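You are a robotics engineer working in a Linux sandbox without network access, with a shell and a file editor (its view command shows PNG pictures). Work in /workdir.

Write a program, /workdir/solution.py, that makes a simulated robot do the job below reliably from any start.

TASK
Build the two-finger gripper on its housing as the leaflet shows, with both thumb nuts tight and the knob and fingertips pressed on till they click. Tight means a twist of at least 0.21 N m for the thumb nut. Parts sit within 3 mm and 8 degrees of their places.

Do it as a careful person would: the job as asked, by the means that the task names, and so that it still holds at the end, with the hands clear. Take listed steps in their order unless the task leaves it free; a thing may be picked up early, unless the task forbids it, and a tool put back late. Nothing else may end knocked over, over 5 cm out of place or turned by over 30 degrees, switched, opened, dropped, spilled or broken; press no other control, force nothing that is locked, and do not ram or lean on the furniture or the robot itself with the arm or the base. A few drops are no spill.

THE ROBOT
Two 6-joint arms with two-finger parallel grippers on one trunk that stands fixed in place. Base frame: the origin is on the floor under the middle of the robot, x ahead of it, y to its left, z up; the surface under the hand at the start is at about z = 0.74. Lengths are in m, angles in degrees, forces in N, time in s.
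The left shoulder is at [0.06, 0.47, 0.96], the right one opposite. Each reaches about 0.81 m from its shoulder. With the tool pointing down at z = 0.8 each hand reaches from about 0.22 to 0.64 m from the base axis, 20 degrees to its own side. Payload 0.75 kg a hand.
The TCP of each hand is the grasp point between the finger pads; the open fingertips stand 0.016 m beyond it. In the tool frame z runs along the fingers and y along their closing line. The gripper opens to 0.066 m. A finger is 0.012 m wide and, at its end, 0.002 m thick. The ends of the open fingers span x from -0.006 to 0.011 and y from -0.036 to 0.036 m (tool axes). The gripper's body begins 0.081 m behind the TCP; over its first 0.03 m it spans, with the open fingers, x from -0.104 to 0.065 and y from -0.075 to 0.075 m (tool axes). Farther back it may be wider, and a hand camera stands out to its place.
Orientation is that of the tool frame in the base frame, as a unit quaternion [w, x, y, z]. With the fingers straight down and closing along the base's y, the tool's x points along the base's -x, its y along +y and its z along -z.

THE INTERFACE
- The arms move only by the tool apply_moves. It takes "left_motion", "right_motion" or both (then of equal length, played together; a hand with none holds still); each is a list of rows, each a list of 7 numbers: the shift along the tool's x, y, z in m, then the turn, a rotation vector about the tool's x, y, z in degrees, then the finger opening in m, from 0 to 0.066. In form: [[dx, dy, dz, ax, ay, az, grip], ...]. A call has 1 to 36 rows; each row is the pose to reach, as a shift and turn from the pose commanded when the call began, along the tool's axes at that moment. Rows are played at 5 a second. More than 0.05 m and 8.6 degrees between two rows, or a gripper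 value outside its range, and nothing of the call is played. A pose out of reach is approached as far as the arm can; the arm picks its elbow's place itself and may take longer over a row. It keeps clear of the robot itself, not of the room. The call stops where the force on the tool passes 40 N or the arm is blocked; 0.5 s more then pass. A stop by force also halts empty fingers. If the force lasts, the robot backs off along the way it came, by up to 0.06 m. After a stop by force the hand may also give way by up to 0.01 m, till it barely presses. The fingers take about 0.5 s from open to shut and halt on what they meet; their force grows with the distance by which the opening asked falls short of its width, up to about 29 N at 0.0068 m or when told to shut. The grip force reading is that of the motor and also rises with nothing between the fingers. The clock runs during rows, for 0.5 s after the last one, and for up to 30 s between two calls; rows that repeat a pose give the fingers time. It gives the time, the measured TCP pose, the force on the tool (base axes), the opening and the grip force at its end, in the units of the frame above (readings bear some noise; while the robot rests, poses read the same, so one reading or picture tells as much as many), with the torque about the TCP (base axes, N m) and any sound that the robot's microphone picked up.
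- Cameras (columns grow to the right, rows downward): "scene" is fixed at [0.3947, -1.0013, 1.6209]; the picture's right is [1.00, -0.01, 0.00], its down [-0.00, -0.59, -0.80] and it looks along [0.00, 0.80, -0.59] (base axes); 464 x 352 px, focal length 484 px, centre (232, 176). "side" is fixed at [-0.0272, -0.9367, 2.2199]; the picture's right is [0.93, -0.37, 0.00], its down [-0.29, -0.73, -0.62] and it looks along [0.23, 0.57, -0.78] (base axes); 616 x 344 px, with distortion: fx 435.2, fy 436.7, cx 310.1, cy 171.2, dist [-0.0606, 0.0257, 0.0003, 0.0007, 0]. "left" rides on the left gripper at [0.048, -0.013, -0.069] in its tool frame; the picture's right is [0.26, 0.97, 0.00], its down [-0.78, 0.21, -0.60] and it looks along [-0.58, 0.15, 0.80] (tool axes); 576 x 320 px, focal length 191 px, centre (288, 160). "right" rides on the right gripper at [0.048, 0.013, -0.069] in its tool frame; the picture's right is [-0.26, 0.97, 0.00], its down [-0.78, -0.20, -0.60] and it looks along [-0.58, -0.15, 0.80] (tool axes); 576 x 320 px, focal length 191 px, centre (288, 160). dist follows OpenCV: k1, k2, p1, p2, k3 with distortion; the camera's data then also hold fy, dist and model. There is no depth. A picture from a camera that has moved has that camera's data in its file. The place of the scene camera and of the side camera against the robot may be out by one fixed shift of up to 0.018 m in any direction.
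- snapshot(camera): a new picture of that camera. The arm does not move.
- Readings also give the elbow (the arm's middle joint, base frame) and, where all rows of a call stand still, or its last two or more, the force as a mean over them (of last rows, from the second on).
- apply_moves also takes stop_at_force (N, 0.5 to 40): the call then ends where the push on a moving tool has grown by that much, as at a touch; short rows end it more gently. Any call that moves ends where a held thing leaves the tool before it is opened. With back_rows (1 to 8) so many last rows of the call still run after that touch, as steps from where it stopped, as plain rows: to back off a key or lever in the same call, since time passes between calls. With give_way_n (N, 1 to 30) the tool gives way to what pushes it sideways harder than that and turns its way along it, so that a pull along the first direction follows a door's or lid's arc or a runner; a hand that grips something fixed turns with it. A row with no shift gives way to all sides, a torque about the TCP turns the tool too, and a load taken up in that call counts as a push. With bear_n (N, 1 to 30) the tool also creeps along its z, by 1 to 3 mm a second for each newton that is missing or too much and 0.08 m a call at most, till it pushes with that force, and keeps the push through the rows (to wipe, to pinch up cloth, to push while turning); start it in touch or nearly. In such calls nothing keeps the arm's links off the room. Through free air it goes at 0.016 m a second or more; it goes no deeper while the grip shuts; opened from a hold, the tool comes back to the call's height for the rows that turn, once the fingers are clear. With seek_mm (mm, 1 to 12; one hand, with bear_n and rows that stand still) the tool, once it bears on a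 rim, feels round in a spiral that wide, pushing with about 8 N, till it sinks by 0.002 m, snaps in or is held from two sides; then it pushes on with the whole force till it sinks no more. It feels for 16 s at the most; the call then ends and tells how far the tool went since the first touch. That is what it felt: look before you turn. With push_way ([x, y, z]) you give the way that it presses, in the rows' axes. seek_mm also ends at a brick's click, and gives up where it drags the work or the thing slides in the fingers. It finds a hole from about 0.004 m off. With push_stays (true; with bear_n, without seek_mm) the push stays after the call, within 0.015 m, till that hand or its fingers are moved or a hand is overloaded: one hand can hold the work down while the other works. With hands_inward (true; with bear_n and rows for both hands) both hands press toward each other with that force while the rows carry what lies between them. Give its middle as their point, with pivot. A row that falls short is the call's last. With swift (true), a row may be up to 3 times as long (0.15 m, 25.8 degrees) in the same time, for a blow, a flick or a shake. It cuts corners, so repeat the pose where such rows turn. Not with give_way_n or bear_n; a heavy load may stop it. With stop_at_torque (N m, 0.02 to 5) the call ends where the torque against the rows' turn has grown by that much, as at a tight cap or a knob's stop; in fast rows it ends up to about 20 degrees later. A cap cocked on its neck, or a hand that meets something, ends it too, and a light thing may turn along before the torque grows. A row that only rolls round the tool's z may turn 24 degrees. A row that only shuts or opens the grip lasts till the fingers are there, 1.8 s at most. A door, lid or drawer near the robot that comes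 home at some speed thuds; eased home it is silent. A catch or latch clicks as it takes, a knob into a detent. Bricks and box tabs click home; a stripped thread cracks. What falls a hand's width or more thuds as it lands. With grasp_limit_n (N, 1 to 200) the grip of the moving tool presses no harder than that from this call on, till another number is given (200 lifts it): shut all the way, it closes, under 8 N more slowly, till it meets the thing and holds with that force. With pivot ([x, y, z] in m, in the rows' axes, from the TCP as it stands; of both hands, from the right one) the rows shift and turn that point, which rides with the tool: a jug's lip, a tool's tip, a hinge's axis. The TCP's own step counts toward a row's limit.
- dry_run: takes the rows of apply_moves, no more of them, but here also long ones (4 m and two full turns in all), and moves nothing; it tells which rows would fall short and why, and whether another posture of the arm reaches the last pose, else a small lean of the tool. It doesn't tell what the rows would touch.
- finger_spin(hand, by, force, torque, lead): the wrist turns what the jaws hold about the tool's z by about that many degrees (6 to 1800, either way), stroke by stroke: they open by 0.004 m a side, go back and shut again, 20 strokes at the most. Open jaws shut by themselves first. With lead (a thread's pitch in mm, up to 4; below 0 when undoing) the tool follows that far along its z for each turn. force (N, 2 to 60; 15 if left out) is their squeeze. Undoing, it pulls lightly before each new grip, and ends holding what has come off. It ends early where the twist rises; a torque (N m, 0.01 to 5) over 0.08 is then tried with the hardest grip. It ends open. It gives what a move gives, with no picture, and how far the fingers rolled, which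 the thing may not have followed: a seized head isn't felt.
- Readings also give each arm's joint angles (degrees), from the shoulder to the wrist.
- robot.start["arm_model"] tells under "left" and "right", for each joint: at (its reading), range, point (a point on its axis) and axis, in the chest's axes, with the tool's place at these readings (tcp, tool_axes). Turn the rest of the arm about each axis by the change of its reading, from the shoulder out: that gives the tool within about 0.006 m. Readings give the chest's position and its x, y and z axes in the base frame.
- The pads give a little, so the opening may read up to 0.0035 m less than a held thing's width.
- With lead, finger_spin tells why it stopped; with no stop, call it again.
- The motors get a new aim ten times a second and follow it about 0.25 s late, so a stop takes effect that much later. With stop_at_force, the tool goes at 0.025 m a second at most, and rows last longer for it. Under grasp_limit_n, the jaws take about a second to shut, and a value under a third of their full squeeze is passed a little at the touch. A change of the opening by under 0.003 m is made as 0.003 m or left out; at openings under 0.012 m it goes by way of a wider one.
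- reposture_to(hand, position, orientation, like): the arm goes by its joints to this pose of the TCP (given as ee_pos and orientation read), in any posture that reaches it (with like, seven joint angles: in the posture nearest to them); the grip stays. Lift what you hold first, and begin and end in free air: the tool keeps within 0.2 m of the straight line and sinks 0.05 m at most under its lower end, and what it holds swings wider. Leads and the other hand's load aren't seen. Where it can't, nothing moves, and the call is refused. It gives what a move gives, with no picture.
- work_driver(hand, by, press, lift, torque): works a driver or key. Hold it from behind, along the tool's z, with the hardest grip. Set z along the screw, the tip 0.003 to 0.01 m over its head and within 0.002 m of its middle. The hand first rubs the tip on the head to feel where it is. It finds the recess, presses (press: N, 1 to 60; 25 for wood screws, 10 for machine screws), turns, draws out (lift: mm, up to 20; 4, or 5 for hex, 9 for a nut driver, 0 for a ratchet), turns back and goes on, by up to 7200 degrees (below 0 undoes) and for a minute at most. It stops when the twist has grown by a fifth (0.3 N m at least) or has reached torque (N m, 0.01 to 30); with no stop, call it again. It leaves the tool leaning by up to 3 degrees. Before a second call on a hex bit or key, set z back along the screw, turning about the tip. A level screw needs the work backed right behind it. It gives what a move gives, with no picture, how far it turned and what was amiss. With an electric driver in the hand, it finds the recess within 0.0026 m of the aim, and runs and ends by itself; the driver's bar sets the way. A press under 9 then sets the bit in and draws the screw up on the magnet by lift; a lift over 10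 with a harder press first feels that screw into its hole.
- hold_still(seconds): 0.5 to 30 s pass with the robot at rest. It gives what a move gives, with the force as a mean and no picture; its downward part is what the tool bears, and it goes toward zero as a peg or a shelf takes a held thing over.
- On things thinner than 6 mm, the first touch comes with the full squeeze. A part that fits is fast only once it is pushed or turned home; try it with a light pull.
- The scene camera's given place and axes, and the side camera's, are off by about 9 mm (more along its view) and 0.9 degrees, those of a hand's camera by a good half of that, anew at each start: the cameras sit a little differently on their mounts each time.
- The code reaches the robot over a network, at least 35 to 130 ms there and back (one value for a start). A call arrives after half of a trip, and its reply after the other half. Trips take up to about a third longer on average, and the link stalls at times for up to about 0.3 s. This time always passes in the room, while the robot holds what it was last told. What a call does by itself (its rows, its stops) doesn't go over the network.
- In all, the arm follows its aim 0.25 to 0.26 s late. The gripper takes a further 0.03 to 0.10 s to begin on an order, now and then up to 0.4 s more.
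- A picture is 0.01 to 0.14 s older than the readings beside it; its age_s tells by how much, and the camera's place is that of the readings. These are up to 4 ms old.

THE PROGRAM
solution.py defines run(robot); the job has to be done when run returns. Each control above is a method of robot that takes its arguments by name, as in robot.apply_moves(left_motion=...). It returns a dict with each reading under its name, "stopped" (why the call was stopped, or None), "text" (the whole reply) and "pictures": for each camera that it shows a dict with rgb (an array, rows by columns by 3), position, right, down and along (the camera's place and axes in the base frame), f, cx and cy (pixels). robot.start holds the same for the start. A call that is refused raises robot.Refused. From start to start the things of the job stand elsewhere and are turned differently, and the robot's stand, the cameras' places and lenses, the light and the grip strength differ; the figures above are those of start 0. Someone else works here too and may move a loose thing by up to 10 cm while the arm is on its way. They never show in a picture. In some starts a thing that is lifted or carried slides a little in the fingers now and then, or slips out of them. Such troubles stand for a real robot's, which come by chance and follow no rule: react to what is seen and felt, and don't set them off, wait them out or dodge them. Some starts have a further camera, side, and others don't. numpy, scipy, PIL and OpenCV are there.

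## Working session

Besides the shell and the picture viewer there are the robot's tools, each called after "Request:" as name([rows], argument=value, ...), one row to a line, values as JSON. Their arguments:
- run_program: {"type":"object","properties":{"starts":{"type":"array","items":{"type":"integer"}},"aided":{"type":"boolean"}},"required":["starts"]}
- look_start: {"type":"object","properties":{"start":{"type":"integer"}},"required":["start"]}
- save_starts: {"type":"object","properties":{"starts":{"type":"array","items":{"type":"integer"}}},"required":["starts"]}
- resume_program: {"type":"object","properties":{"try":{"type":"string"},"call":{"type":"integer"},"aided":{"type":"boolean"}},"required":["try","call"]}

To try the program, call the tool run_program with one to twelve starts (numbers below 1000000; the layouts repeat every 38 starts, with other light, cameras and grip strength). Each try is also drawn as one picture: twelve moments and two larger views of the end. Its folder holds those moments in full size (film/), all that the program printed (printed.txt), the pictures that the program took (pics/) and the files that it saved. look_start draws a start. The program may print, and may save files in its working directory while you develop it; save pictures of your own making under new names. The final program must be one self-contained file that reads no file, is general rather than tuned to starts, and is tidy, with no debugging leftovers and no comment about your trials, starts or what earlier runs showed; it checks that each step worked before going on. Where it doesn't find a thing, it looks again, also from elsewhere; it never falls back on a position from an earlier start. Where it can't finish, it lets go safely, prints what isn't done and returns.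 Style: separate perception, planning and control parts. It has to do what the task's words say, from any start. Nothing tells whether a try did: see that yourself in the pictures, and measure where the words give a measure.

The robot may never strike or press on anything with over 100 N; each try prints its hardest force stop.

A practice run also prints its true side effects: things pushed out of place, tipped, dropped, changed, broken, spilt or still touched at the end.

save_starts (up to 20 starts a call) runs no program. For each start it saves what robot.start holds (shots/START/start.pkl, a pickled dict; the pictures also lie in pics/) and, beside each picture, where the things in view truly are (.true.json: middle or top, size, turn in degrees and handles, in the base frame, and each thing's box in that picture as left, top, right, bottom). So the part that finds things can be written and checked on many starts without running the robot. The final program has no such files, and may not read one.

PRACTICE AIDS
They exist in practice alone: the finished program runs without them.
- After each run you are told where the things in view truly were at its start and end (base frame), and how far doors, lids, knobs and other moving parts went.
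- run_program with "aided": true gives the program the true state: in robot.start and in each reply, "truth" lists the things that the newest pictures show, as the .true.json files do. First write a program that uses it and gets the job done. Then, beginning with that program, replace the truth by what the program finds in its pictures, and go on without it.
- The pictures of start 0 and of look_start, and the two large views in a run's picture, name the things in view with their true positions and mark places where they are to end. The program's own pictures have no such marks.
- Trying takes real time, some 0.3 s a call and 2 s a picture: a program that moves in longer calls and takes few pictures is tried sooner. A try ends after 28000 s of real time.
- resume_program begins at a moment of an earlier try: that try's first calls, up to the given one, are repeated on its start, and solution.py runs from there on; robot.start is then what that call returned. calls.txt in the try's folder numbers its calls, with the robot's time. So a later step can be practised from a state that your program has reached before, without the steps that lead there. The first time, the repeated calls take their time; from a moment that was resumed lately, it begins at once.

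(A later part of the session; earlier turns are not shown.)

```bash
cd /workdir; cat src/d_kinematics.py src/g_planning.py src/g_planning2.py
```

```text
# ======================================================================================
# Kinematics (joint angles in degrees, signed alike for both arms)
# ======================================================================================

TABLE = 0.74
SHOULDERS = {"left": np.array([0.06, 0.47, 0.96]), "right": np.array([0.06, -0.47, 0.96])}
UPPER_ARM, FOREARM, HAND_LENGTH = np.array([0.06, 0.0, 0.3]), 0.3, 0.1997
JOINT_LOW = np.array([-110.0, -95.0, 11.3, -165.0, 15.0, -170.0])
JOINT_HIGH = np.array([110.0, 66.0, 170.0, 165.0, 122.0, 170.0])
TOOL_DOWN = np.diag([-1.0, 1.0, -1.0])
FULL_OPENING = 0.066


def axis_turn(axis, degrees):
    a = np.radians(degrees)
    R = np.zeros(np.shape(a) + (3, 3))
    i, j = (axis + 1) % 3, (axis + 2) % 3
    R[..., axis, axis] = 1
    R[..., i, i] = R[..., j, j] = np.cos(a)
    R[..., j, i] = np.sin(a)
    R[..., i, j] = -np.sin(a)
    return R


def chain(side, q):
    """The tool's pose, and a point and the direction of each joint's axis. q may hold many postures."""
    q = np.asarray(q, float)
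    R, p = np.eye(3), np.broadcast_to(SHOULDERS[side], q.shape[:-1] + (3,))
    points, axes = [], []
    for k, (axis, link) in enumerate(zip((2, 1, 1, 2, 1, 2), (0 * UP, UPPER_ARM, FOREARM * UP, 0 * UP, 0 * UP, HAND_LENGTH * UP))):
        R = R @ axis_turn(axis, q[..., k])
        points.append(p)
        axes.append(R[..., axis])
        p = p + R @ link
    T = np.zeros(q.shape[:-1] + (4, 4))
    T[..., :3, :3], T[..., :3, 3], T[..., 3, 3] = R, p, 1
    return T, np.stack(points, -2), np.stack(axes, -2)


def forward(side, q):
    return chain(side, q)[0]


def jacobian(side, q, centre):
    """Twist of the tool about centre for each radian of each joint."""
    _, points, axes = chain(side, q)
    return np.hstack([cross(axes, centre - points), axes]).T


def wrist_distance(side, T):
    return np.linalg.norm(T[..., :3, 3] - HAND_LENGTH * T[..., :3, 2] - SHOULDERS[side], axis=-1)


def backward(side, T):
    """Joint angles for a tool pose, elbow up. Out of reach, the arm stretches toward it."""
    w = T[..., :3, 3] - HAND_LENGTH * T[..., :3, 2] - SHOULDERS[side]
    upper, kink = np.linalg.norm(UPPER_ARM), np.arctan2(UPPER_ARM[0], UPPER_ARM[2])
    bend = np.arccos(np.clip(((w ** 2).sum(-1) - upper ** 2 - FOREARM ** 2) / (2 * upper * FOREARM), -1, 1))
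    waist = np.degrees(np.arctan2(w[..., 1], w[..., 0]))
    shoulder = np.degrees(np.arctan2(np.hypot(w[..., 0], w[..., 1]), w[..., 2]) - kink
                          - np.arctan2(FOREARM * np.sin(bend), upper + FOREARM * np.cos(bend)))
    elbow = np.degrees(bend + kink)
    M = np.swapaxes(axis_turn(2, waist) @ axis_turn(1, shoulder + elbow), -1, -2) @ T[..., :3, :3]
    wrist = np.degrees([np.arctan2(M[..., 1, 2], M[..., 0, 2]), np.arccos(np.clip(M[..., 2, 2], -1, 1)),
                        np.arctan2(M[..., 2, 1], -M[..., 2, 0])])
    return np.stack([waist, shoulder, elbow, *wrist], -1)


def leaning(heading, lean):
    """Orientation of a tool that points down and leans toward a heading; its fingers close level."""
    return axis_turn(2, heading) @ axis_turn(1, -np.asarray(lean, float)) @ TOOL_DOWN


def raised(T, height):
    return frame(UP * height) @ T


# ======================================================================================
# Planning: room for the hand
# ======================================================================================

REACH = 0.592
BODY_MARGIN = 7 * MM


def hand_points(opening):
    """Points on the hand in the tool's frame, and the margin that each needs."""
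    jaw = JAW_POINTS + [0, opening / 2, 0]
    points = np.vstack([jaw, jaw * [1, -1, 1], BODY_POINTS])
    return points, np.r_[np.tile(np.clip(-0.06 * jaw[:, 2], 0, 1), 2), np.full(len(BODY_POINTS), BODY_MARGIN)]


class Obstacles:
    """The table and the solids that stand on it, for telling how near the hand comes to them."""

    def __init__(self, bodies):
        self.bodies, self.solids = bodies, []
        for shape, T in bodies:
            for solid in shape.solids:
                if solid.radius > 7.5 * MM:
                    corners, normals = carry(T, solid.corners), solid.normals @ T[:3, :3].T
                    self.solids.append((corners.min(0), corners.max(0), normals, solid.offsets + normals @ T[:3, 3]))

    def level_distance(self, places):
        """How far places on the table lie from the box round the nearest body."""
        distance = np.full(len(places), np.inf)
        for shape, T in self.bodies:
            box = cv2.boxPoints(cv2.minAreaRect(carry(T, shape.corners)[:, :2].astype(np.float32)))
            sides = unit(box[[1, 3]] - box[0])
            beyond = np.abs((places - box.mean(0)) @ sides.T) - np.linalg.norm(box[[1, 3]] - box[0], axis=1) / 2
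            distance = np.minimum(distance, np.linalg.norm(np.maximum(beyond, 0), axis=1))
        return distance

    def clearance(self, poses, points, margins=0.0, enough=0.02):
        """The least gap, up to enough, that points on the tool leave in any of the tool's poses."""
        poses = np.reshape(poses, (-1, 4, 4))
        X = (points @ poses[:, :3, :3].transpose(0, 2, 1) + poses[:, None, :3, 3]).reshape(-1, 3)
        margins = np.tile(margins * np.ones(len(points)), len(poses))
        gap, slack = min(enough, (X[:, 2] - margins).min() - TABLE), enough + margins.max()
        order = np.argsort(X[:, 2])
        X, margins = X[order], margins[order]
        low, high = X.min(0), X.max(0)
        for first, last, normals, offsets in self.solids:
            if (first - slack > high).any() or (last + slack < low).any():
                continue
            below = X[:np.searchsorted(X[:, 2], last[2] + slack)]
            near = np.flatnonzero(((below > first - slack) & (below < last + slack)).all(1))
            if len(near):
                gap = min(gap, ((X[near] @ normals.T - offsets).max(1) - margins[near]).min())
        return gap


def reachable(side, T, spare=0.0):
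    q = backward(side, T)
    return (wrist_distance(side, T) < REACH - spare) & ((q > JOINT_LOW) & (q < JOINT_HIGH)).all(-1)


def drawn_in(side, T, height, pull):
    """T lifted to at least that height and drawn toward the shoulder by pull, or more where reach demands it."""
    T = raised(T, max(height - T[2, 3], 0))
    wrist = T[:3, 3] - HAND_LENGTH * T[:3, 2] - SHOULDERS[side]
    out = np.hypot(*wrist[:2])
    wanted = max(min(out - pull, np.sqrt(max((REACH - 0.01) ** 2 - wrist[2] ** 2, 0))), min(out, 0.22))
    return frame(np.r_[wrist[:2] * (wanted / out - 1), 0]) @ T


def joint_steps(side, start, end, fast):
    """Postures evenly between two, each step short enough for one row."""
    poses = forward(side, np.linspace(start, end, 13))
    shift = np.linalg.norm(np.diff(poses[:, :3, 3], axis=0), axis=1).max() * 12
    angle = np.degrees(np.arccos(np.clip(((poses[1:, :3, :3] * poses[:-1, :3, :3]).sum((1, 2)) - 1) / 2, -1, 1))).max() * 12
    count = int(max(shift / 0.04, angle / (18 if fast else 7))) + 1
    return list(np.linspace(start, end, count + 1)[1:])


def plan_route(side, start, goal, obstacles, points, margins):
    """Postures from one tool pose to another, over whatever stands between. None if there is no way."""
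    ends = backward(side, np.array([start, goal]))
    need = min(12 * MM, obstacles.clearance([start, goal], points, margins) - 2 * MM)
    for height, pull in ((0, 0), (0.87, 0), (0.91, 0), (0.95, 0), (0.95, 0.06), (1.0, 0.06), (1.0, 0.14), (1.06, 0.2)):
        stops = [ends[0]] + [backward(side, drawn_in(side, T, height, pull)) for T in (start, goal) if height] + [ends[1]]
        legs = [joint_steps(side, a, b, False) if np.abs(a - b).max() > 0.2 else [] for a, b in zip(stops, stops[1:])]
        across = legs[len(legs) // 2][1:-1]
        if not any(legs):
            return [ends[1]]
        if obstacles.clearance(forward(side, sum(legs, [])), points, margins) >= need and (
                not across or obstacles.clearance(forward(side, across), points, margins) >= 18 * MM):
            return [q for a, b in zip(stops, stops[1:]) if np.abs(a - b).max() > 0.2 for q in joint_steps(side, a, b, True)]
    return None


# ======================================================================================
# Planning: how to hold a part
# ======================================================================================

LEANS = (0, 8, -8, 15, -15, 22, -22, 29, -29, 36, -36)
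PAD = np.array([3.7, 0.0, 11.0]) * MM
HOVER = 30 * MM


class Hold:
    """A tool pose in a part's frame, the fingers closing across one of its grips."""

    def __init__(self, grip, heading, lean, depth):
        self.grip, self.lean, self.width = grip, lean, grip.width * MM
        R = leaning(heading, lean)
        drop = (JAW_TIP * MM - PAD[2]) * np.cos(np.radians(lean)) + 4.8 * MM * abs(np.sin(np.radians(lean)))
        self.local = frame(np.array([grip.x, grip.y, grip.top - depth]) * MM + drop * UP - R @ PAD, R)
        self.cost = grip.cost + (lean / 12) ** 2 + 0.3 * (lean < 0) + 0.4 * (grip.depths[0] - depth)

    def opening(self, gap):
        return min(self.width + 2 * gap, FULL_OPENING)


def holds_of(kind):
    return [Hold(grip, heading, lean, depth) for grip in kind.grips for depth in grip.depths for lean in LEANS
            for heading in (grip.headings if kind.period > 180 else grip.headings[:1])]


def alike(kind, T):
    """The poses that can't be told from T."""
    step = kind.period or 15
    return np.array([T @ about_z(a) for a in np.arange(0, 359, step)])


def posture_cost(side, tools, rise):
    """How awkward tool poses are, with room to rise above them; infinite where they can't be reached."""
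    cost = np.zeros(len(tools))
    for T in (tools, raised(tools, rise)):
        q = backward(side, T)
        limit = np.minimum(q - JOINT_LOW, JOINT_HIGH - q)[:, [0, 1, 3, 4, 5]].min(1)
        spare = REACH - wrist_distance(side, T)
        now = 3 * np.clip(1 - spare / 0.04, 0, 1) ** 2 + 3 * np.clip(1 - limit / 20, 0, 1) ** 2 + (q[:, 3] / 60) ** 2 + (q[:, 5] / 150) ** 2
        cost = np.maximum(cost, np.where((spare > 0) & (limit > 3) & (q[:, 2] < JOINT_HIGH[2] - 5), now, np.inf))
    return cost


def best_stance(side, hold, poses, obstacles, gap, rise, bound=np.inf):
    """Of a part's alike poses, the one at which a hold is best taken or let go, and its cost."""
    tools = poses @ hold.local
    costs = posture_cost(side, tools, rise)
    points, margins = hand_points(hold.opening(gap))
    best = bound, None
    for k in np.argsort(costs):
        if costs[k] >= best[0]:
            break
        room = obstacles.clearance([raised(tools[k], h) for h in (0, 0.012, 0.03)], points, margins, 5 * MM)
        cost = costs[k] + 0.25 * (5 - room / MM) ** 2
        if room > 0.7 * MM and cost < best[0]:
            best = cost, poses[k]
    return best if best[1] is not None else (np.inf, None)


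class Transfer:
    """One arm taking a part with one hold from one pose to another."""

    def __init__(self, cost, side, hold, start, goal):
        self.cost, self.side, self.hold, self.start, self.goal = cost, side, hold, start, goal


def plan_transfer(kind, starts, goals, rise, obstacles, bound=np.inf):
    """The best single transfer from any of the starts to any of the goals, or None."""
    best = None
    for hold in sorted(holds_of(kind), key=lambda h: h.cost):
        for side in SHOULDERS:
            if min(posture_cost(side, P @ hold.local, h).min() for P, h in ((goals, rise),)) + hold.cost >= bound:
                continue
            take, start = best_stance(side, hold, starts, obstacles, 6 * MM, HOVER, bound - hold.cost)
            if start is not None:
                put, goal = best_stance(side, hold, goals, obstacles, 2.5 * MM, rise, bound - hold.cost - take)
                if goal is not None:
                    bound = hold.cost + take + put
                    best = Transfer(bound, side, hold, start, goal)
    return best


def free_spots(kind, obstacles):
    """Places on the table, roomiest first, where a part can stand and be turned any way."""
    reach = np.linalg.norm(kind.shape.corners[:, :2], axis=1).max()
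    grid = np.array([(x, y, TABLE) for x in np.arange(0.24, 0.56, 0.02) for y in np.arange(-0.42, 0.43, 0.02)])
    room = obstacles.level_distance(grid[:, :2]) - reach
    return grid[room > 12 * MM], room[room > 12 * MM]


def plan_staging(kind, starts, spots, goals, rise, obstacles):
    """Two transfers by way of a spot on the table: their cost and both of them, or None."""
    places, room = spots
    holds = holds_of(kind)
    step = kind.period or 360
    yaws = np.array([about_z(a) for a in np.arange(0, 359, 15)])

    def best_holds(poses, gap, height):
        found = []
        for side in SHOULDERS:
            options, bound = [], np.inf
            for hold in sorted(holds, key=lambda h: h.cost):
                cost, pose = best_stance(side, hold, poses, obstacles, gap, height, bound - hold.cost)
                if pose is not None:
                    options.append((cost + 2 * hold.cost, side, hold, pose))
                    bound = min(bound, cost + hold.cost + 4)
            found += sorted(options, key=lambda o: o[0])[:4]
        return found

    def spot_costs(side, hold):
        poses = np.tile(yaws, (len(places), 1, 1, 1))
        poses[..., :3, 3] = places[:, None]
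        costs = posture_cost(side, (poses @ hold.local).reshape(-1, 4, 4), HOVER).reshape(len(places), -1)
        turns = max(int(round(step / 15)), 1) if kind.period > 90 else 1
        return np.tile(costs.reshape(len(places), -1, turns).min(1), len(yaws) // turns)

    takes, puts = best_holds(starts, 6 * MM, HOVER), best_holds(goals, 2.5 * MM, rise)
    crowding = 4 * np.clip(1 - room / 0.05, 0, 1)[:, None] ** 2
    tables = {id(o): spot_costs(o[1], o[2]) for o in takes + puts}
    options = []
    for take in takes:
        for put in puts:
            total = take[0] + put[0] + tables[id(take)] + tables[id(put)] + crowding
            for place in np.argsort(total.min(1))[:40:4]:
                options.append((total[place].min(), take, put, frame(places[place]) @ yaws[total[place].argmin()]))
    for cost, take, put, pose in sorted([o for o in options if np.isfinite(o[0])], key=lambda o: o[0])[:60]:
        (_, down), (_, up) = (best_stance(o[1], o[2], alike(kind, pose), obstacles, 6 * MM, HOVER) for o in (take, put))
        if down is not None and up is not None:
            return cost, Transfer(take[0], take[1], take[2], take[3], down), Transfer(put[0], put[1], put[2], up, put[3])
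    return None
```

```bash
cd /workdir; cat src/h_control.py dev/j1.py
```

```text
# ======================================================================================
# Control: one arm
# ======================================================================================

class Slack:
    """How far an arm's joints rest from their aims: a sag, a friction band round it and a tremor (degrees)."""

    TREMOR, TREMOR_TRAVEL = spread(0.55, 0.14), 4 * MM
    DOUBT = np.array([0.03, 0.15, 0.12, 0.05, 0.08, 0.05])

    def __init__(self, side):
        self.side = side
        self.x = np.zeros(18)
        self.P = np.diag(np.r_[self.DOUBT, 0.6 * self.DOUBT, np.full(6, 0.2)] ** 2)

    def band(self, q):
        out = np.hypot(*(forward(self.side, q)[:2, 3] - SHOULDERS[self.side][:2]))
        return (np.array([0, 0.1 + 2.7 * out, 0.22, 0, 0.18, 0]) + self.x[:6],
                np.maximum(np.array([0.16, 0.5 + 1.35 * out, 0.42, 0.15, 0.18, 0.17]) + self.x[6:12], 0.05))

    def tremor(self, q):
        J = jacobian(self.side, q, forward(self.side, q)[:3, 3])
        M = np.degrees(np.linalg.solve(J.T @ J + 1e-5 * np.eye(6), J.T * self.TREMOR))
        return M @ M.T

    def lasting(self, aims):
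        """The share of the present tremor that outlasts a move through these aims."""
        travel = np.linalg.norm(np.diff(forward(self.side, aims)[:, :3, 3], axis=0), axis=1).sum()
        return max(1 - travel / self.TREMOR_TRAVEL, 0.0)

    def loosen(self, share):
        self.P[range(6), range(6)] += (share * self.DOUBT) ** 2

    def move(self, aims):
        keep = self.lasting(aims)
        F = np.r_[np.ones(12), np.full(6, keep)]
        self.x, self.P = F * self.x, self.P * np.outer(F, F)
        self.P[12:, 12:] += (1 - keep ** 2) * self.tremor(aims[-1])
        self.loosen(np.sqrt(min(0.01 + np.abs(aims[-1] - aims[0])[:3].sum() / 80, 0.5)))

    def learn(self, q, aim, ways):
        """Takes in where the joints came to rest; ways tells how each turned last, 0 for not at all."""
        sag, half = self.band(q)
        off = q - aim - sag - self.x[12:]
        ways = np.where(ways != 0, ways, -np.sign(off) * (np.abs(off) > half))
        used = np.flatnonzero(ways)
        A = np.hstack([np.eye(6), -np.diag(ways), np.eye(6)])[used]
        gain = self.P @ A.T @ np.linalg.inv(A @ self.P @ A.T + 0.05 ** 2 * np.eye(len(used)))
        self.x = self.x + gain @ (off + ways * half)[used]
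        self.P = self.P - gain @ A @ self.P


class Arm:
    """Moves one arm by its joints, allowing for their slack and for the calibration that the scene keeps."""

    def __init__(self, robot, side):
        self.robot, self.side, self.slack = robot, side, Slack(side)
        self.signs = np.array([1, 1, 1, 1, 1, 1]) if side == "right" else np.array([-1, 1, 1, -1, 1, -1])
        self.offsets, self.flex = np.zeros(6), np.zeros(6)
        self.read(robot.start)
        self.mount = inverse(self.read_pose) @ picture_pose(robot.start["pictures"][side])
        self.aim, self.grip = self.q.copy(), min(self.opening, FULL_OPENING)

    def read(self, reply):
        def value(name):
            return np.array(reply[f"{self.side}_{name}"], float)

        w, x, y, z = value("orientation")
        self.read_pose = frame(value("ee_pos"), Rotation.from_quat([x, y, z, w]).as_matrix())
        q, tcp = value("joint angles")[[0, 1, 3, 4, 5, 6]] * self.signs, self.read_pose[:3, 3]
        J = jacobian(self.side, q, tcp)[:3] * np.radians(1)
        self.q = q + J.T @ np.linalg.solve(J @ J.T + np.eye(3) * (1.5 * MM) ** 2, tcp - forward(self.side, q)[:3, 3])
        self.force, self.moment = value("contact_force"), value("moment")
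        self.opening, self.reply = float(value("opening")), reply

    def corrected(self, q, read_pose):
        return forward(self.side, q + self.offsets) @ inverse(forward(self.side, q)) @ read_pose

    def pose(self):
        return self.corrected(self.q, self.read_pose)

    def joints_for(self, T):
        return backward(self.side, T) - self.offsets

    def error(self, goal, point):
        """The twist that takes the tool to goal, about a point given in the tool's frame."""
        pose = self.pose()
        return twist_between(pose, goal, carry(pose, point))

    def look(self):
        return View(self.robot.snapshot(camera=self.side)["pictures"][self.side], self)

    def anchor(self):
        """Makes the commanded pose a known one, so that rows can be reckoned from it. For free air only."""
        T = forward(self.side, self.q - self.slack.band(self.q)[0])
        x, y, z, w = Rotation.from_matrix(T[:3, :3]).as_quat().tolist()
        self.read(self.robot.reposture_to(hand=self.side, position=T[:3, 3].tolist(), orientation=[w, x, y, z]))
        self.aim = backward(self.side, T)

    def play(self, aims, grip=None, **options):
        """Sends joint aims as rows. False where the robot stopped or fell short."""
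        self.grip = self.grip if grip is None else float(np.clip(grip, 0, FULL_OPENING))
        for first in range(0, len(aims), 36):
            part = np.array(aims[first:first + 36])
            steps = inverse(forward(self.side, self.aim)) @ forward(self.side, part)
            rows = [[*T[:3, 3].tolist(), *np.degrees(turn_of(T)).tolist(), self.grip] for T in steps]
            reply = self.robot.apply_moves(**{self.side + "_motion": rows}, **options)
            self.read(reply)
            self.slack.move(np.vstack([self.aim, part]))
            self.aim = part[-1]
            if reply["stopped"] or "commanded pose is now" in reply["text"] or "out of reach" in reply["text"]:
                self.aim = self.q.copy()
                self.slack.loosen(1.5)
                return False
        return True

    def _rows_to(self, start, end, swift):
        a, b = forward(self.side, np.array([start, end]))
        size = max(np.linalg.norm(b[:3, 3] - a[:3, 3]) / 0.047, np.degrees(np.linalg.norm(turn_of(inverse(a) @ b))) / 8.2)
        count = int(size / (3 if swift else 1)) + 1
        return [start + (end - start) * (k + 1) / count for k in range(count)]

    def follow(self, path, grip=None, rest=0, free=True, **options):
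        """Goes through joint postures, each aim leading by the slack of the way that its joint turns."""
        tremor = np.sqrt(np.diag(self.slack.tremor(path[-1])))
        aims, aim, last, run = [], self.aim, self.q.copy(), np.zeros(6)
        for q in path:
            sag, half = self.slack.band(q)
            step = q - last
            lead = np.clip(step / (0.6 * tremor), -1, 1)
            lead[1] = np.sign(step[1]) if abs(step[1]) > 0.04 else np.clip((aim - q + sag)[1] / half[1], -1, 1)
            aim = q - sag + lead * half
            aim = aim - self.slack.x[12:] * self.slack.lasting(np.array([self.aim, aim]))
            aim[2] = max(aim[2], JOINT_LOW[2] + 4)
            aims += self._rows_to(aims[-1] if aims else self.aim, aim, options.get("swift"))
            run = np.where(run * step > 0, run + step, np.where(np.abs(lead) == 1, step, 0))
            last = np.where(np.abs(lead) == 1, q, last)
        before = self.q
        done = self.play(aims + [aim] * rest, grip, **options)
        if done and free:
            gone = self.q - before if len(path) == 1 else run / 10
            self.slack.learn(self.q, self.aim, np.where((np.abs(lead) == 1) & (gone * lead > 0.07), lead, 0))
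        return done

    def line(self, goal, step):
        """Postures along the straight line to a pose."""
        start = self.pose()
        twist = twist_between(start, goal, start[:3, 3])
        count = int(max(np.linalg.norm(twist[:3]) / step, np.degrees(np.linalg.norm(twist[3:])) / (step * 400))) + 1
        drift = self.q - self.joints_for(start)
        return [self.joints_for(twisted(start, twist * (k + 1) / count, start[:3, 3])) + drift for k in range(count)]

    def glide(self, goal, step=8 * MM, **options):
        return self.follow(self.line(goal, step), **options)

    def step(self, goal, **options):
        return self.follow(self.line(goal, 1.0), **options)

    def trim(self, goal, point, allowed):
        """The posture that puts a point of the tool within allowed of goal, sparing the joints with most slack."""
        J = jacobian(self.side, self.q + self.offsets, carry(self.pose(), point)) * np.radians(1) / allowed[:, None]
        error = self.error(goal, point) / allowed
        for still in ([1, 2], [1], []):
            used = [k for k in range(6) if k not in still]
            change = np.zeros(6)
            change[used] = np.linalg.solve(J[:, used].T @ J[:, used] + 0.5 * np.eye(len(used)), J[:, used].T @ error)
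            if np.abs(J @ change - error).max() < 0.7:
                break
        return self.q + change

    def settle(self, goal, allowed, point=PAD, tries=6):
        """Trims the tool in free air until it is within allowed of goal."""
        for _ in range(tries):
            if (np.abs(self.error(goal, point)) < allowed).all():
                return True
            self.follow([self.trim(goal, point, allowed)])
        return bool((np.abs(self.error(goal, point)) < allowed).all())

    def set_grip(self, opening, force=200, rows=2):
        return self.play([self.aim] * rows, opening, grasp_limit_n=force)

    def seek(self, force, width):
        """Pushes straight down with that force and feels for the opening within width (mm)."""
        way = -self.pose()[2, :3]
        self.play([self.aim] * 2, bear_n=force, seek_mm=width, push_way=way.tolist())
        self.aim = self.q.copy()
        self.slack.loosen(1.5)


class Cell:
    """The robot's arms and what is known of the things before it."""

    def __init__(self, robot):
        self.arms = {side: Arm(robot, side) for side in SHOULDERS}
        self.scene = Scene(list(self.arms.values()))
        self.fixtures = [(PLATFORM, frame(TABLE * UP))]
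        self.parked = set()
        for arm in self.arms.values():
            arm.anchor()

    def obstacles(self, but=()):
        return Obstacles(self.fixtures + [(t.shape, t.pose()) for t in self.scene.things
                                          if t not in but and not t.lost and not isinstance(t.parent, Arm)])

    def see(self, arm, things=None, tag=''):
        view = arm.look()
        T0 = view.T.copy()
        fits = self.scene.observe(view, things)
        print('  see', tag, mmdeg(twist_between(T0, view.T, T0[:3, 3])), ' '.join('%s %.2f' % (t.kind.name[:5] if isinstance(t, Thing) else t, f.quality) for t, f in fits.items() if f.seen > 5))
        record(self, view, tag)
        return fits

    def outline(self, arm):
        points, margins = hand_points(arm.grip)
        for thing in self.scene.things:
            if thing.parent is arm:
                load = carry(thing.local, thing.shape.points[::7])
                points, margins = np.vstack([points, load]), np.r_[margins, np.zeros(len(load))]
        return points, margins

    def travel(self, arm, goal, opening=None):
        if opening is not None:
            arm.grip = opening
        route = plan_route(arm.side, arm.pose(), goal, self.obstacles(), *self.outline(arm))
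        if route is None:
            raise Setback("no free way for the hand")
        self.parked.discard(arm)
        if not arm.follow([q - arm.offsets for q in route], swift=True, rest=2):
            print('travel stopped', arm.reply['text'][-300:])

    def park(self, arm):
        if arm not in self.parked:
            self.travel(arm, frame([0.30, SHOULDERS[arm.side][1], 1.03], leaning(0, 10)))
            self.parked.add(arm)

    def use(self, side):
        """The arm of that side, once the other is out of its way."""
        for arm in self.arms.values():
            if arm.side != side:
                self.park(arm)
        return self.arms[side]

    def align(self, arm, goal, point, allowed, tag='', tries=4):
        """Looks and trims until the tool is at the pose that goal() gives."""
        for k in range(tries):
            self.see(arm, tag=tag)
            error = arm.error(goal(), point)
            print('  align', tag, mmdeg(error))
            if (np.abs(error) < allowed).all():
                return True
            arm.settle(goal(), 0.7 * allowed, point)
            if np.abs(error[:3]).max() < 1.5 * MM:
                break
        print('  aligned', mmdeg(arm.error(goal(), point)))
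        return False


class Setback(Exception):
    """A step did not go as planned."""


NUDGES = [(0, 0), (0, 0), (0.7, 0), (0, 0.7), (-0.7, 0), (0, -0.7)]


class Job:
    def __init__(self, cell):
        self.cell, self.scene = cell, cell.scene

    def take(self, part, plan):
        cell, hold = self.cell, plan.hold
        arm = cell.use(plan.side)
        part.local = part.local @ inverse(part.pose()) @ plan.start

        def goal(height):
            return lambda: raised(part.pose() @ hold.local, height)

        cell.travel(arm, goal(HOVER)(), hold.opening(8 * MM))
        cell.see(arm, tag='hover')
        arm.glide(goal(HOVER - 10 * MM)())
        arm.glide(goal(4 * MM)(), grip=hold.opening(6 * MM))
        cell.see(arm, tag='near')
        arm.step(goal(0)())
        arm.settle(goal(0)(), spread([0.8, 0.8, 1.0], 1.0))
        arm.set_grip(0, hold.grip.force)
        print('  closed', round(arm.opening * 1e3, 1), arm.reply[arm.side + '_grip_force'], mmdeg(arm.error(goal(0)(), PAD)))
        self.scene.hand_over(part, arm)
        self.centre(part, hold)
        arm.slack.loosen(1)
        before = part.local.copy()
        arm.glide(raised(arm.pose(), HOVER))
        cell.see(arm, tag='lifted')
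        print('  in hand', mmdeg(twist_between(before, part.local, PAD)), 'opening', round(arm.opening * 1e3, 1))
        return arm

    def centre(self, part, hold):
        """The closing fingers have drawn the part to their middle."""
        pad = carry(part.local @ hold.local, PAD)
        part.local = frame([0, -pad[1], 0]) @ part.local
        self.scene.loosen(part, spread([0.4, 0.4, 0.3], [0.7, 1.0, 1.0 if part.kind.period else 0.01]))

    def fit(self, part, seat, plan, arm):
        cell = self.cell
        variant = raised(inverse(self.housing.pose()) @ plan.goal, -seat.release)

        under = {FINGER: RACK, FINGERTIP: FINGER}.get(seat.kind)
        base, nominal = self.housing, np.eye(4)
        if under:
            nominal = [s.local for s in SEATS if s.kind is under and carry(s.local, [0.028 * (under is RACK), 0, 0])[0] * seat.local[0, 3] > 0][0]
            base = min((t for t in self.scene.things if t.kind is under and t.parent), key=lambda t: np.abs(t.local - nominal).sum())
            self.scene.loosen(base, spread([1.5, 0.2, 0.1], 0.2))

        def goal(height):
            shift = np.r_[(inverse(self.housing.pose()) @ base.pose() @ inverse(nominal) @ variant)[:2, 3] - variant[:2, 3], 0]
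            return lambda: self.housing.pose() @ frame(shift) @ raised(variant, height) @ inverse(part.local)

        foot = part.local[:3, 3]
        before = part.local.copy()
        cell.travel(arm, goal(seat.entry + 16 * MM)())
        cell.see(arm, tag='over')
        press = 26 if seat.kind in (KNOB, FINGERTIP) else 5
        for attempt in range(6):
            if not attempt:
                arm.step(goal(seat.entry + 11 * MM)())
            arm.step(goal(seat.entry + 7 * MM)())
            cell.see(arm, tag='entry')
            offset = frame(np.r_[NUDGES[attempt], 0] * MM)
            for h in (4, 2):
                arm.step(offset @ goal(seat.entry + h * MM)())
            arm.settle(offset @ goal(seat.entry + 2 * MM)(), spread([0.5, 0.5, 1.3], 0.7), foot)
            print('  entry', mmdeg(arm.error(offset @ goal(seat.entry + 2 * MM)(), foot)))
            height = self.lower(arm, offset @ goal(0)(), foot, press, seat.release or -20 * MM)
            if height > seat.entry - 4 * MM and seat.kind not in (NUT, WASHER, FINGER, FINGERTIP):
                t0 = arm.reply['time']
                arm.seek(max(press, 8), 3)
                e = arm.error(goal(0)(), foot)
                height = -e[2]
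                print('  SEEK', mmdeg(e), sound(arm.reply), arm.reply['stopped'], '%.1f s' % (arm.reply['time'] - t0), arm.force)
            cell.see(arm, tag='down')
            e = twist_between(self.housing.pose() @ variant, part.pose(), part.pose()[:3, 3])
            print('  DOWN', seat.kind.name, mmdeg(e), 'tool', (e[:3] @ arm.pose()[:3, :3])[:2] * 1e3)
            if height < seat.entry - 4 * MM or seat.kind is NUT:
                break
            arm.glide(raised(arm.pose(), 12 * MM), free=False)
        HOOK(self, arm, part, seat, goal)
        arm.set_grip(plan.hold.opening(2.5 * MM))
        arm.slack.loosen(1)
        self.scene.put(part, self.housing, variant, spread([0.3, 0.3, 2], [0.5, 0.5, 1 if part.kind.period else 0.01]))
        arm.glide(raised(arm.pose(), HOVER))
        arm.anchor()
        fits = cell.see(arm, tag='left')
        print('  SEATED', seat.kind.name, mmdeg(twist_between(variant, part.local, variant[:3, 3])), '%.2f' % fits[part].quality if part in fits else '')

    def lower(self, arm, seated, point, push, lowest):
        wanted = height = -arm.error(seated, point)[2]
        out, idle = [], min(arm.force[2] + 1, 2)
        while height > lowest and height - wanted < (5 + push / 1.5) * MM and not (height - wanted > 3 * MM and arm.force[2] > idle + push):
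            wanted = min(wanted, height) - 2.5 * MM
            ok = arm.step(raised(seated, wanted), free=False)
            e = arm.error(seated, point)
            height = -e[2]
            out.append('%.1f/%.0f(%.1f,%.1f)%.0f' % (height * 1e3, (height - wanted) * 1e3, -e[0] * 1e3, -e[1] * 1e3, arm.force[2]) + sound(arm.reply))
            if 'snap' in arm.reply['text']:
                break
            if not ok:
                print(arm.reply['text'][-300:])
                break
        print('  lower', ' '.join(out if len(out) < 12 else out[:3] + ['..'] + out[-8:]))
        if height > lowest:
            arm.step(raised(seated, height - 1 * MM), free=False)
        return height

    def install(self, seat):
        parts = [t for t in self.scene.things if t.kind is seat.kind and t.parent is None]
        goals = alike(seat.kind, self.housing.pose() @ raised(seat.local, seat.release))
        plans = [(plan_transfer(seat.kind, alike(seat.kind, p.pose()), goals, seat.entry + 16 * MM, self.cell.obstacles([p])), p) for p in parts]
        plans = [p for p in plans if p[0]]
        if not plans or min(p[0].cost for p in plans) > 12:
            plan, part = self.restage(seat, parts, goals)
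        else:
            plan, part = min(plans, key=lambda p: p[0].cost)
        print('INSTALL', seat.kind.name, plan.side, 'lean', plan.hold.lean, 'w', plan.hold.width, 'cost %.1f' % plan.cost)
        arm = self.take(part, plan)
        self.fit(part, seat, plan, arm)

    def restage(self, seat, parts, goals):
        """Stands a part on a free spot from which it can be taken to its seat."""
        best = None
        for part in parts:
            obstacles = self.cell.obstacles([part])
            spots = free_spots(part.kind, obstacles)
            found = plan_staging(part.kind, alike(part.kind, part.pose()), spots, goals, seat.entry + 16 * MM, obstacles)
            if found and (not best or found[0] < best[0]):
                best = *found, part
        _, first, second, part = best
        print('RESTAGE', part.kind.name, first.side, first.hold.lean, first.goal[:3, 3], yaw_of(first.goal), second.side, second.hold.lean)
        arm = self.take(part, first)
        self.set_down(part, first, arm)
        return plan_transfer(seat.kind, alike(seat.kind, part.pose()), goals, seat.entry + 16 * MM, self.cell.obstacles([part])), part

    def set_down(self, part, plan, arm):
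        def goal(height):
            return raised(plan.goal, height) @ inverse(part.local)

        self.cell.travel(arm, goal(HOVER))
        self.cell.see(arm, tag='spot')
        arm.glide(goal(4 * MM))
        self.lower(arm, goal(0), part.local[:3, 3], 3, -6 * MM)
        arm.set_grip(plan.hold.opening(5 * MM))
        arm.slack.loosen(1)
        pose = part.pose()
        self.scene.put(part, None, about_z(yaw_of(pose), [*pose[:2, 3], TABLE]), spread([1.5, 1.5, 0.05], [0.02, 0.02, 2 if part.kind.period else 0.01]))
        arm.glide(raised(arm.pose(), HOVER))
        self.cell.see(arm, tag='stood')
```

```bash
cd /workdir; cat dev/mk.sh dev/rec.py dev/r1.py dev/r3.py dev/r4.py dev/e2.py dev/truthlib.py dev/devlib.py dev/t22.py; ls dev
```

```text
#!/bin/bash
# usage: mk.sh files... -> solution.py
cd /workdir; cat src/[a-h]*.py dev/devlib.py "$@" > solution.py; python3 -c "compile(open('solution.py').read(),'s','exec')"
LOG=[]
def record(cell,v,tag):
    LOG.append(dict(tag=tag,side=v.arm.side,jpg=cv2.imencode('.png',v.rgb)[1],T=v.T.copy(),tool=v.tool.copy(),q=v.q,g=v.opening,read=v.read_pose,things=[(t.kind.name,t.pose(v),isinstance(t.parent,Arm)) for t in cell.scene.things if not t.lost]))
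SLACKLOG=[]
_play=Arm.play
def play(self,aims,grip=None,**o):
    a0,q0=self.aim,self.q; r=_play(self,aims,grip,**o)
    SLACKLOG.append(dict(side=self.side,a0=a0,q0=q0,aims=np.array(aims),q=self.q,F=self.force,M=self.moment,g=self.opening,grip=self.grip,ok=r,o=o,t=self.reply['time'],x=self.slack.x.copy(),n=len(LOG))); return r
Arm.play=play
def from_log(cell,d,i):
    KN={k.name:k for k in globals().values() if isinstance(k,Kind)}; H=None
    for k,T,_ in pickle.load(open('/workdir/runs/%s/log.pkl'%d,'rb'))[i]['things']:
        k=KN[k]; t=cell.scene.add(k,T,spread([.7,.7,.05],[.02,.02,.5 if k.period else .01]))
        if k is HOUSING: H=t
        elif T[2,3]>.766: cell.scene.put(t,H,inverse(H.pose())@T,spread(.3,[.2,.2,.3 if k.period else .01]))
    cell.fixtures.append((LEAF,frame([0,0,.74])))

def savelog(): pickle.dump(SLACKLOG,open('slack.pkl','wb')); pickle.dump(LOG,open('log.pkl','wb'))
def sound(r): return ' '.join(l for l in r['text'].split('\n') if not l.startswith(('time','left_','right_','chest','left joints','right joints','stops so far')))
def start_no(): return int(os.getcwd().rsplit('start',1)[1].split('_')[0])
def from_truth(cell):
    for t in truth(start_no()):
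        k=TK[t['name']]; cell.scene.add(k,tpose(t),spread([.5,.5,.05],[.02,.02,.5 if k.period else .01]))
    if start_no()==15:
        for k,x,y,a in [(KNOB,.2725,-.1782,0),(NUT,.4913,-.191,0),(FINGERTIP,.4622,-.2442,91),(FINGERTIP,.296,-.0375,121),(NUT,.550,0.001,0),(HOLDER,.2266,.1204,-74)]: cell.scene.add(k,about_z(a,[x,y,.74]),spread([3,3,.05],[.02,.02,5 if k.period else .01]))
    cell.fixtures.append((LEAF,frame([0,0,.74])))
def HOOK(job,arm,part,seat,goal):
    if seat.kind is MOTOR:
        a0=arm.aim.copy(); P0=arm.pose(); w=np.radians(arm.q[0]); Rz=turn(UP*w)
        for d in ((1,0,0),(0,1,0)):
            out=[]
            for k in (0,2,4,6,0,-2,-4,-6,0):
                T=frame(Rz@d*k*MM)@forward(arm.side,a0); arm.play([backward(arm.side,T)]*3)
                out.append('%d:%.1f/%.1fN'%(k,(arm.pose()[:3,3]-P0[:3,3])@Rz@d*1e3,arm.force@Rz@d))
            print('  stiff',d,' '.join(out))
    if seat.kind is NUT:
        for k in range(4):
            r=arm.robot.finger_spin(hand=arm.side,by=720,lead=1.25,torque=0.25); arm.read(r); arm.aim=arm.q.copy()
            print('  spin',sound(r),[k for k in r if not k.startswith(('left_','right_'))],mmdeg(arm.error(goal(0)(),np.zeros(3))),arm.opening,r['time'])
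            job.scene.put(part,job.housing,raised(seat.local,.003),spread([.3,.3,3],[.5,.5,.01])); job.cell.see(arm,tag='spun'); print('  nut z',part.local[2,3]*1e3)
            if r['stopped'] or 'rise' in r['text'] or 'tight' in r['text']: break
def run(robot):
    cell=Cell(robot); from_truth(cell); job=Job(cell); job.housing=[t for t in cell.scene.things if t.kind is HOUSING][0]
    try:
        for side in('right','left'):
            arm=cell.use(side); c=job.housing.pose()[:3,3]; s=SHOULDERS[side]; h=np.degrees(np.arctan2(*(c-s)[1::-1]))
            for dh,back,z in((0,.04,.94),(50,.03,.92),(-50,.03,.90)):
                R=leaning(h+dh,10); cell.travel(arm,frame(np.r_[c[:2],z]+back*R[:,0]*[1,1,0],R),.066); cell.see(arm,[job.housing],'cal')
        for seat in SEATS: job.install(seat)
    except Exception:
        import traceback; print(traceback.format_exc())
    savelog()
def stroke_tools(nut,heads,lean):
    h=Hold(NUT.grips[0],0,lean,10); L=h.local@frame([PAD[0]*(lean==0),0,0])
    return np.array([nut@about_z(a)@L for a in heads]),h
def plan_strokes(side,nut,obstacles,leans=(0,8,15,22,29,36,43)):
    best=None
    for lean in leans:
        heads=np.arange(360,-361,-8.); T,h=stroke_tools(nut,heads,lean); q=backward(side,T)
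        ok=reachable(side,T,0.004)&(np.abs(q[:,3])<70)&(np.abs(q[:,5])<160)
        pts=hand_points(h.opening(7*MM))
        for k in np.flatnonzero(ok): ok[k]=obstacles.clearance(T[k],*pts,5*MM)>2*MM
        k=0
        while k<len(ok):
            j=k
            while j<len(ok) and ok[j]: j+=1
            if j>k+2:
                score=(heads[k]-heads[j-1])*(1 if lean==0 else .3)-lean*.3
                if not best or score>best[0]: best=score,lean,heads[k:j]
            k=j+1
    return best
def HOOK(job,arm,part,seat,goal):
    if seat.kind is not NUT: return
    cell=job.cell; nut=part.pose(); L=inverse(part.local)
    T=np.array([raised(nut,-2.5*MM)@about_z(-a)@L for a in np.arange(0,121,8)]); ok=reachable(arm.side,T,.002); T=T[:np.argmin(np.r_[ok,0])]
    arm.follow([arm.joints_for(t) for t in T],free=False); print('  first stroke',8*len(T)-8,arm.force,arm.moment,sound(arm.reply))
    arm.set_grip(.041); job.scene.put(part,job.housing,raised(seat.local,.006),spread([.2,.2,1],[.5,.5,.01]))
    def nutpose(): return job.housing.pose()@raised(seat.local,part.local[2,3]-seat.local[2,3])
    _,lean,heads=plan_strokes(arm.side,nutpose(),cell.obstacles([part]))
    if lean: m=len(heads)//2; heads=heads[max(m-6,0):m+7]
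    print('  strokes',lean,heads[0],heads[-1])
    arm.glide(raised(arm.pose(),25*MM)); arm.anchor(); cell.travel(arm,raised(stroke_tools(nutpose(),heads[:1],lean)[0][0],25*MM)); cell.see(arm,tag='nut')
    arm.glide(stroke_tools(nutpose(),heads[:1],lean)[0][0]); total=0; hard=0
    for k in range(40):
        job.scene.loosen(part,spread([.01,.01,.6],.01)); f=cell.see(arm,tag='stroke') if lean==0 or k%2==0 else f
        T,h=stroke_tools(nutpose(),heads,lean); arm.settle(T[0],spread([1,1,1.5],1),tries=3); e0=arm.error(T[0],PAD)
        arm.set_grip(0); M0=arm.moment; out=[]
        for part_ in np.array_split(T[1:],2):
            arm.follow([arm.joints_for(t) for t in part_],free=False); out.append('%s F%s M%s lag6 %.1f %s'%(mmdeg(arm.error(part_[-1],PAD))[[0,1,2,5]],arm.force,arm.moment,arm.aim[5]-arm.q[5],sound(arm.reply)))
        total+=heads[0]-heads[-1]
        print('  stroke',k,total,'z %.1f'%(part.local[2,3]*1e3),'q %.2f'%f[part].quality,mmdeg(e0)[:3],'M0',M0[2],'g %.1f'%(arm.opening*1e3),'\n      '+'\n      '.join(out))
        hard+=abs(arm.moment[2])>.2 and part.local[2,3]<.0975
        arm.set_grip(.041); print('      open M',arm.moment)
        if hard>=2 or total>2900: break
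        arm.follow([arm.joints_for(t) for t in T[::-1][::2 if lean==0 else 1]],swift=True,rest=1)
def run(robot):
    robot.start['pictures']={s:robot.snapshot(camera=s)['pictures'][s] for s in SHOULDERS}
    robot.start.update({k:v for k,v in robot.hold_still(seconds=.5).items() if k!='pictures'})
    cell=Cell(robot); from_log(cell,'020_start15',89); job=Job(cell); job.housing=[t for t in cell.scene.things if t.kind is HOUSING][0]
    try:
        for side in('right','left'):
            arm=cell.use(side); c=job.housing.pose()[:3,3]; s=SHOULDERS[side]; h=np.degrees(np.arctan2(*(c-s)[1::-1]))
            for dh,back,z in((0,.04,.96),(50,.03,.95),(-50,.03,.94)):
                R=leaning(h+dh,10); cell.travel(arm,frame(np.r_[c[:2],z]+back*R[:,0]*[1,1,0],R),.066); cell.see(arm,None,'cal')
        for seat in SEATS[12:]: job.install(seat)
    except Exception:
        import traceback; print(traceback.format_exc())
    savelog()
def tools(nut,heads,lean,x=3.7,depth=12):
    L=Hold(NUT.grips[0],0,lean,depth).local@frame([PAD[0]-x*MM,0,0])
    return np.array([nut@about_z(a)@L for a in heads])
def run(robot):
    robot.apply_moves(right_motion=[[0,0,-.015,0,0,0,.05],[0,0,-.04,0,0,0,.05]])
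    robot.start['pictures']={s:robot.snapshot(camera=s)['pictures'][s] for s in SHOULDERS}
    robot.start.update({k:v for k,v in robot.hold_still(seconds=.5).items() if k!='pictures'})
    cell=Cell(robot); from_log(cell,'021_start15',32); job=Job(cell); H=job.housing=[t for t in cell.scene.things if t.kind is HOUSING][0]
    part=[t for t in cell.scene.things if t.kind is NUT and t.parent][0]; arm=cell.arms['right']
    def nut(): return H.pose()@frame([.063,0,part.local[2,3]])
    def heading(): return yaw_of((inverse(nut())@arm.pose())[:3,:3]@TOOL_DOWN)
    def come(h,lean,x):
        cell.travel(arm,raised(tools(nut(),[h],lean,x)[0],25*MM),.043); cell.scene.loosen(part,spread([.01,.01,.5],.01)); f=cell.see(arm,tag='nut')
        assert f[part].quality>.5
        T=tools(nut(),[h],lean,x)[0]; arm.glide(T); arm.settle(T,spread([.8,.8,1.5],1),tries=4); arm.set_grip(0)
        print('come',h,lean,'z %.2f'%(part.local[2,3]*1e3),mmdeg(arm.error(T,PAD)),arm.opening,arm.reply['right_grip_force'],arm.moment,'housing',H.pose()[:2,3]*1e3,yaw_of(H.pose()))
    def leave():
        arm.set_grip(.045); print('  open',arm.moment[2],'h %.1f'%heading(),sound(arm.reply)); arm.glide(raised(arm.pose(),25*MM),free=False); arm.anchor()
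    def stroke(h0,h1,lean,x,step=8,**o):
        T=tools(nut(),np.arange(h0,h1-.1,-step) if h1<h0 else np.arange(h0,h1+.1,step),lean,x); t=arm.reply['time']
        ok=arm.follow([arm.joints_for(t) for t in T[1:]],free=False,**o); h=heading()
        print('stroke',h0,h1,ok,'h %.1f'%h,mmdeg(arm.error(tools(nut(),[h],lean,x)[0],PAD))[:3],arm.force,arm.moment,arm.opening,sound(arm.reply),'%.1fs'%(arm.reply['time']-t)); return ok
    def slow(h0,lean,x,way,n,step):
        out=[]
        for k in range(1,n+1):
            h=h0+way*step*k; arm.follow([arm.joints_for(tools(nut(),[h],lean,x)[0])],free=False); hh=h+wrap(heading()-h)
            e=arm.error(tools(nut(),[hh],lean,x)[0],PAD)[:3]*1e3; out.append('%.0f:%.1f M%.2f e%.1f F%.0f%s'%(step*k,way*(hh-h0),arm.moment[2],np.hypot(*e[:2]),np.hypot(*arm.force[:2]),sound(arm.reply)))
            if np.hypot(*e[:2])>4.5: break
        print('  slow',' | '.join(out))
    try:
        c=H.pose()[:3,3]; s=SHOULDERS['right']; h=np.degrees(np.arctan2(*(c-s)[1::-1]))
        for dh,back,z in((0,.04,.96),(50,.03,.95),(-50,.03,.94)):
            R=leaning(h+dh,10); cell.travel(arm,frame(np.r_[c[:2],z]+back*R[:,0]*[1,1,0],R),.066); cell.see(arm,None,'cal')
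        m=143
        for k in range(3):
            come(m+150,0,0.5); ok=stroke(m+150,m-146,0,.5,stop_at_torque=0.1); leave()
            if not ok: break
        come(m,0,3); slow(m,0,3,-1,12,1.5); leave()
        come(m,0,3); slow(m,0,3,1,10,1.5); stroke(m+15,m+95,0,3); leave()
        for k in range(4):
            come(m+40,29,3.7); ok=stroke(m+40,m-40,29,3.7,stop_at_torque=0.1); leave()
            if not ok: break
        come(m+8,29,3.7); slow(m+8,29,3.7,-1,10,2); leave()
        come(m,0,3); slow(m,0,3,1,10,1.5); stroke(m+15,m+55,0,3); leave()
        come(m+40,29,3.7); stroke(m+40,m-40,29,3.7,step=3,stop_at_torque=0.3); leave()
        come(m,0,3); slow(m,0,3,1,10,1.5); stroke(m+15,m+55,0,3); leave()
        come(m+40,0,2); stroke(m+40,m-40,0,2,step=3,stop_at_torque=0.3); leave()
        come(m,0,3); slow(m,0,3,1,10,1.5); leave()
    except Exception:
        import traceback; print(traceback.format_exc())
    savelog()
import sys,glob
for f in sorted(glob.glob('/workdir/src/[a-h]*.py'))+['/workdir/dev/%s.py'%n for n in 'devlib truthlib mont lv'.split()]: exec(compile(open(f).read(),f,'exec'))
TK={'gripper housing':HOUSING,'motor':MOTOR,'driver board':BOARD,'capacitor':CAPACITOR,'rack guide':GUIDE,'gripper cover':COVER,'pinion':PINION,'guide bush':BUSH,'dowel pin':PIN,'toothed rack':RACK,'thick washer':WASHER,'gripper finger':FINGER,'pinion knob':KNOB,'thumb nut':NUT}
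TOFF={RACK:(0,-7.6,0),FINGER:(2,0,0)}
def truth(start): return json.load(open(f'/workdir/shots/{start}/pics/000_scene.true.json'))['things']
def tpose(t): return about_z(t['yaw'],[t['centre'][0],t['centre'][1],t['foot_top_z'][0]])@frame(np.array(TOFF.get(TK[t['name']],(0,0,0)))*MM)
LEAF=Shape(Solid('white',rect(160,640,0,690,130),rect(10,640,270,765,130)),spacing=50)
import pickle,os,sys,time,builtins,json
np.set_printoptions(precision=2,suppress=True,linewidth=170)
_f=None
def print(*a,**k):
    global _f
    if _f is None: _f=open('log.txt','w') if os.path.exists('.link') else sys.stdout
    builtins.print(*a,**k,file=_f,flush=True)
def mmdeg(x): return np.r_[x[:3]*1e3,np.degrees(x[3:])]
def overlay(view,bodies,S=2,roi=None,gamma=0.8,col=(255,0,255)):
    im=(255*np.clip(view.rgb/np.percentile(view.rgb,97),0,1)**gamma).astype(np.uint8); h,w=im.shape[:2]
    x0,y0,x1,y1=roi or (0,0,w,h)
    im=cv2.warpAffine(im,np.array([[S,0,-S*x0+(S-1)/2],[0,S,-S*y0+(S-1)/2]],float),(int((x1-x0)*S),int((y1-y0)*S)),flags=cv2.INTER_CUBIC)
    for k,(sh,T) in enumerate(bodies):
        idx=visible_samples(view,sh,T,bodies[:k]+bodies[k+1:])
        if not len(idx): continue
        uv=(view.project(carry(T,sh.points[idx]))-[x0,y0])*S+(S-1)/2
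        if S<3: uv=uv[::2]
        for u in uv: cv2.circle(im,(int(round(u[0]*16)),int(round(u[1]*16))),8 if S<5 else 14,col,-1,cv2.LINE_AA,4)
    return im
exec(open('dev/e2.py').read())
P=np.array([t['centre'][:2] for s in range(28) for t in truth(s)]); print(P.min(0),P.max(0))
G=np.array([(x,y,.755) for x in np.arange(.19,.72,.02) for y in np.arange(-.56,.57,.02)])
near=np.minimum(*[np.linalg.norm(G[:,:2]-S[:2],axis=1) for S in SHOULDERS.values()]); G=G[(near<.72)&((G[:,0]<.62)|(abs(G[:,1])>.2))]
def cam(side):
    s=1 if side=='right' else -1
    u,_,v=np.linalg.svd(np.array([[-.26*s,.97,0],[-.78,-.2*s,-.6],[-.58,-.15*s,.8]]).T); return frame([.048,.013*s,-.069],u@v)
class V(View):
    def __init__(s,side,T): s.tool=T; s.T=T@cam(side); s.eye=s.T[:3,3]; s.focal=191.3; s.centre=np.array([287.5,159.5]); s.size=np.array([576,320]); s.opening=.066
def cover(x,y,h,lean,z=.90):
    out=[]
    for side,s in(('left',1),('right',-1)):
        T=frame([x,s*y,z],leaning(s*h,lean))
        if not reachable(side,T,.015) or abs(backward(side,T)[3])>60: return None
        v=V(side,T); d=np.linalg.norm(G-v.eye,axis=1); ok=v.contains(v.project(G),15)&~hidden_by(v.eye,G,v.jaws(),4*MM)&((G-v.eye)@v.T[:3,2]>0)
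        out.append(ok*np.clip((.38-d)/.1,0,1))
    return sum(out)
C={(x,y,h,l):cover(x,y,h,l) for x in(.24,.30,.36,.42,.48) for y in(-.04,.04,.12,.2,.28,.36,.44) for h in(-90,-45,0,45) for l in(0,-15)}; C={k:v for k,v in C.items() if v is not None}
f=lambda c:(np.minimum(c,3)**.5).sum()-5*(c<1.2).sum()
ch=[]
for n in range(7):
    ch.append(max(C,key=lambda k:f(sum(C[j] for j in ch)+C[k])))
    for _ in range(2):
        for i in range(len(ch)): r=sum(C[j] for j in ch)-C[ch[i]]; ch[i]=max(C,key=lambda k:f(r+C[k]))
    c=sum(C[j] for j in ch); print(n+1,(c<.5).mean().round(3),(c<1.2).mean().round(3),(c<2).mean().round(3),sorted(ch))
S15.pkl
S15b.pkl
S15c.pkl
ba.py
ba1.pkl
base.py
crop.py
devlib.py
e2.py
env.py
j1.py
kinds.py
look.py
lv.py
mk.sh
models.py
mont.py
params.json
r1.py
r2.py
r3.py
r4.py
rec.py
t1.py
t10.py
t11.py
t12.py
t13.py
t14.py
t15.py
t16.py
t17.py
t18.py
t19.py
t2.py
t20.py
t21.py
t22.py
t3.py
t4.py
t5.py
t6.py
t7.py
t8.py
t9.py
truthlib.py
v0.py
x0.py
x1.py
```

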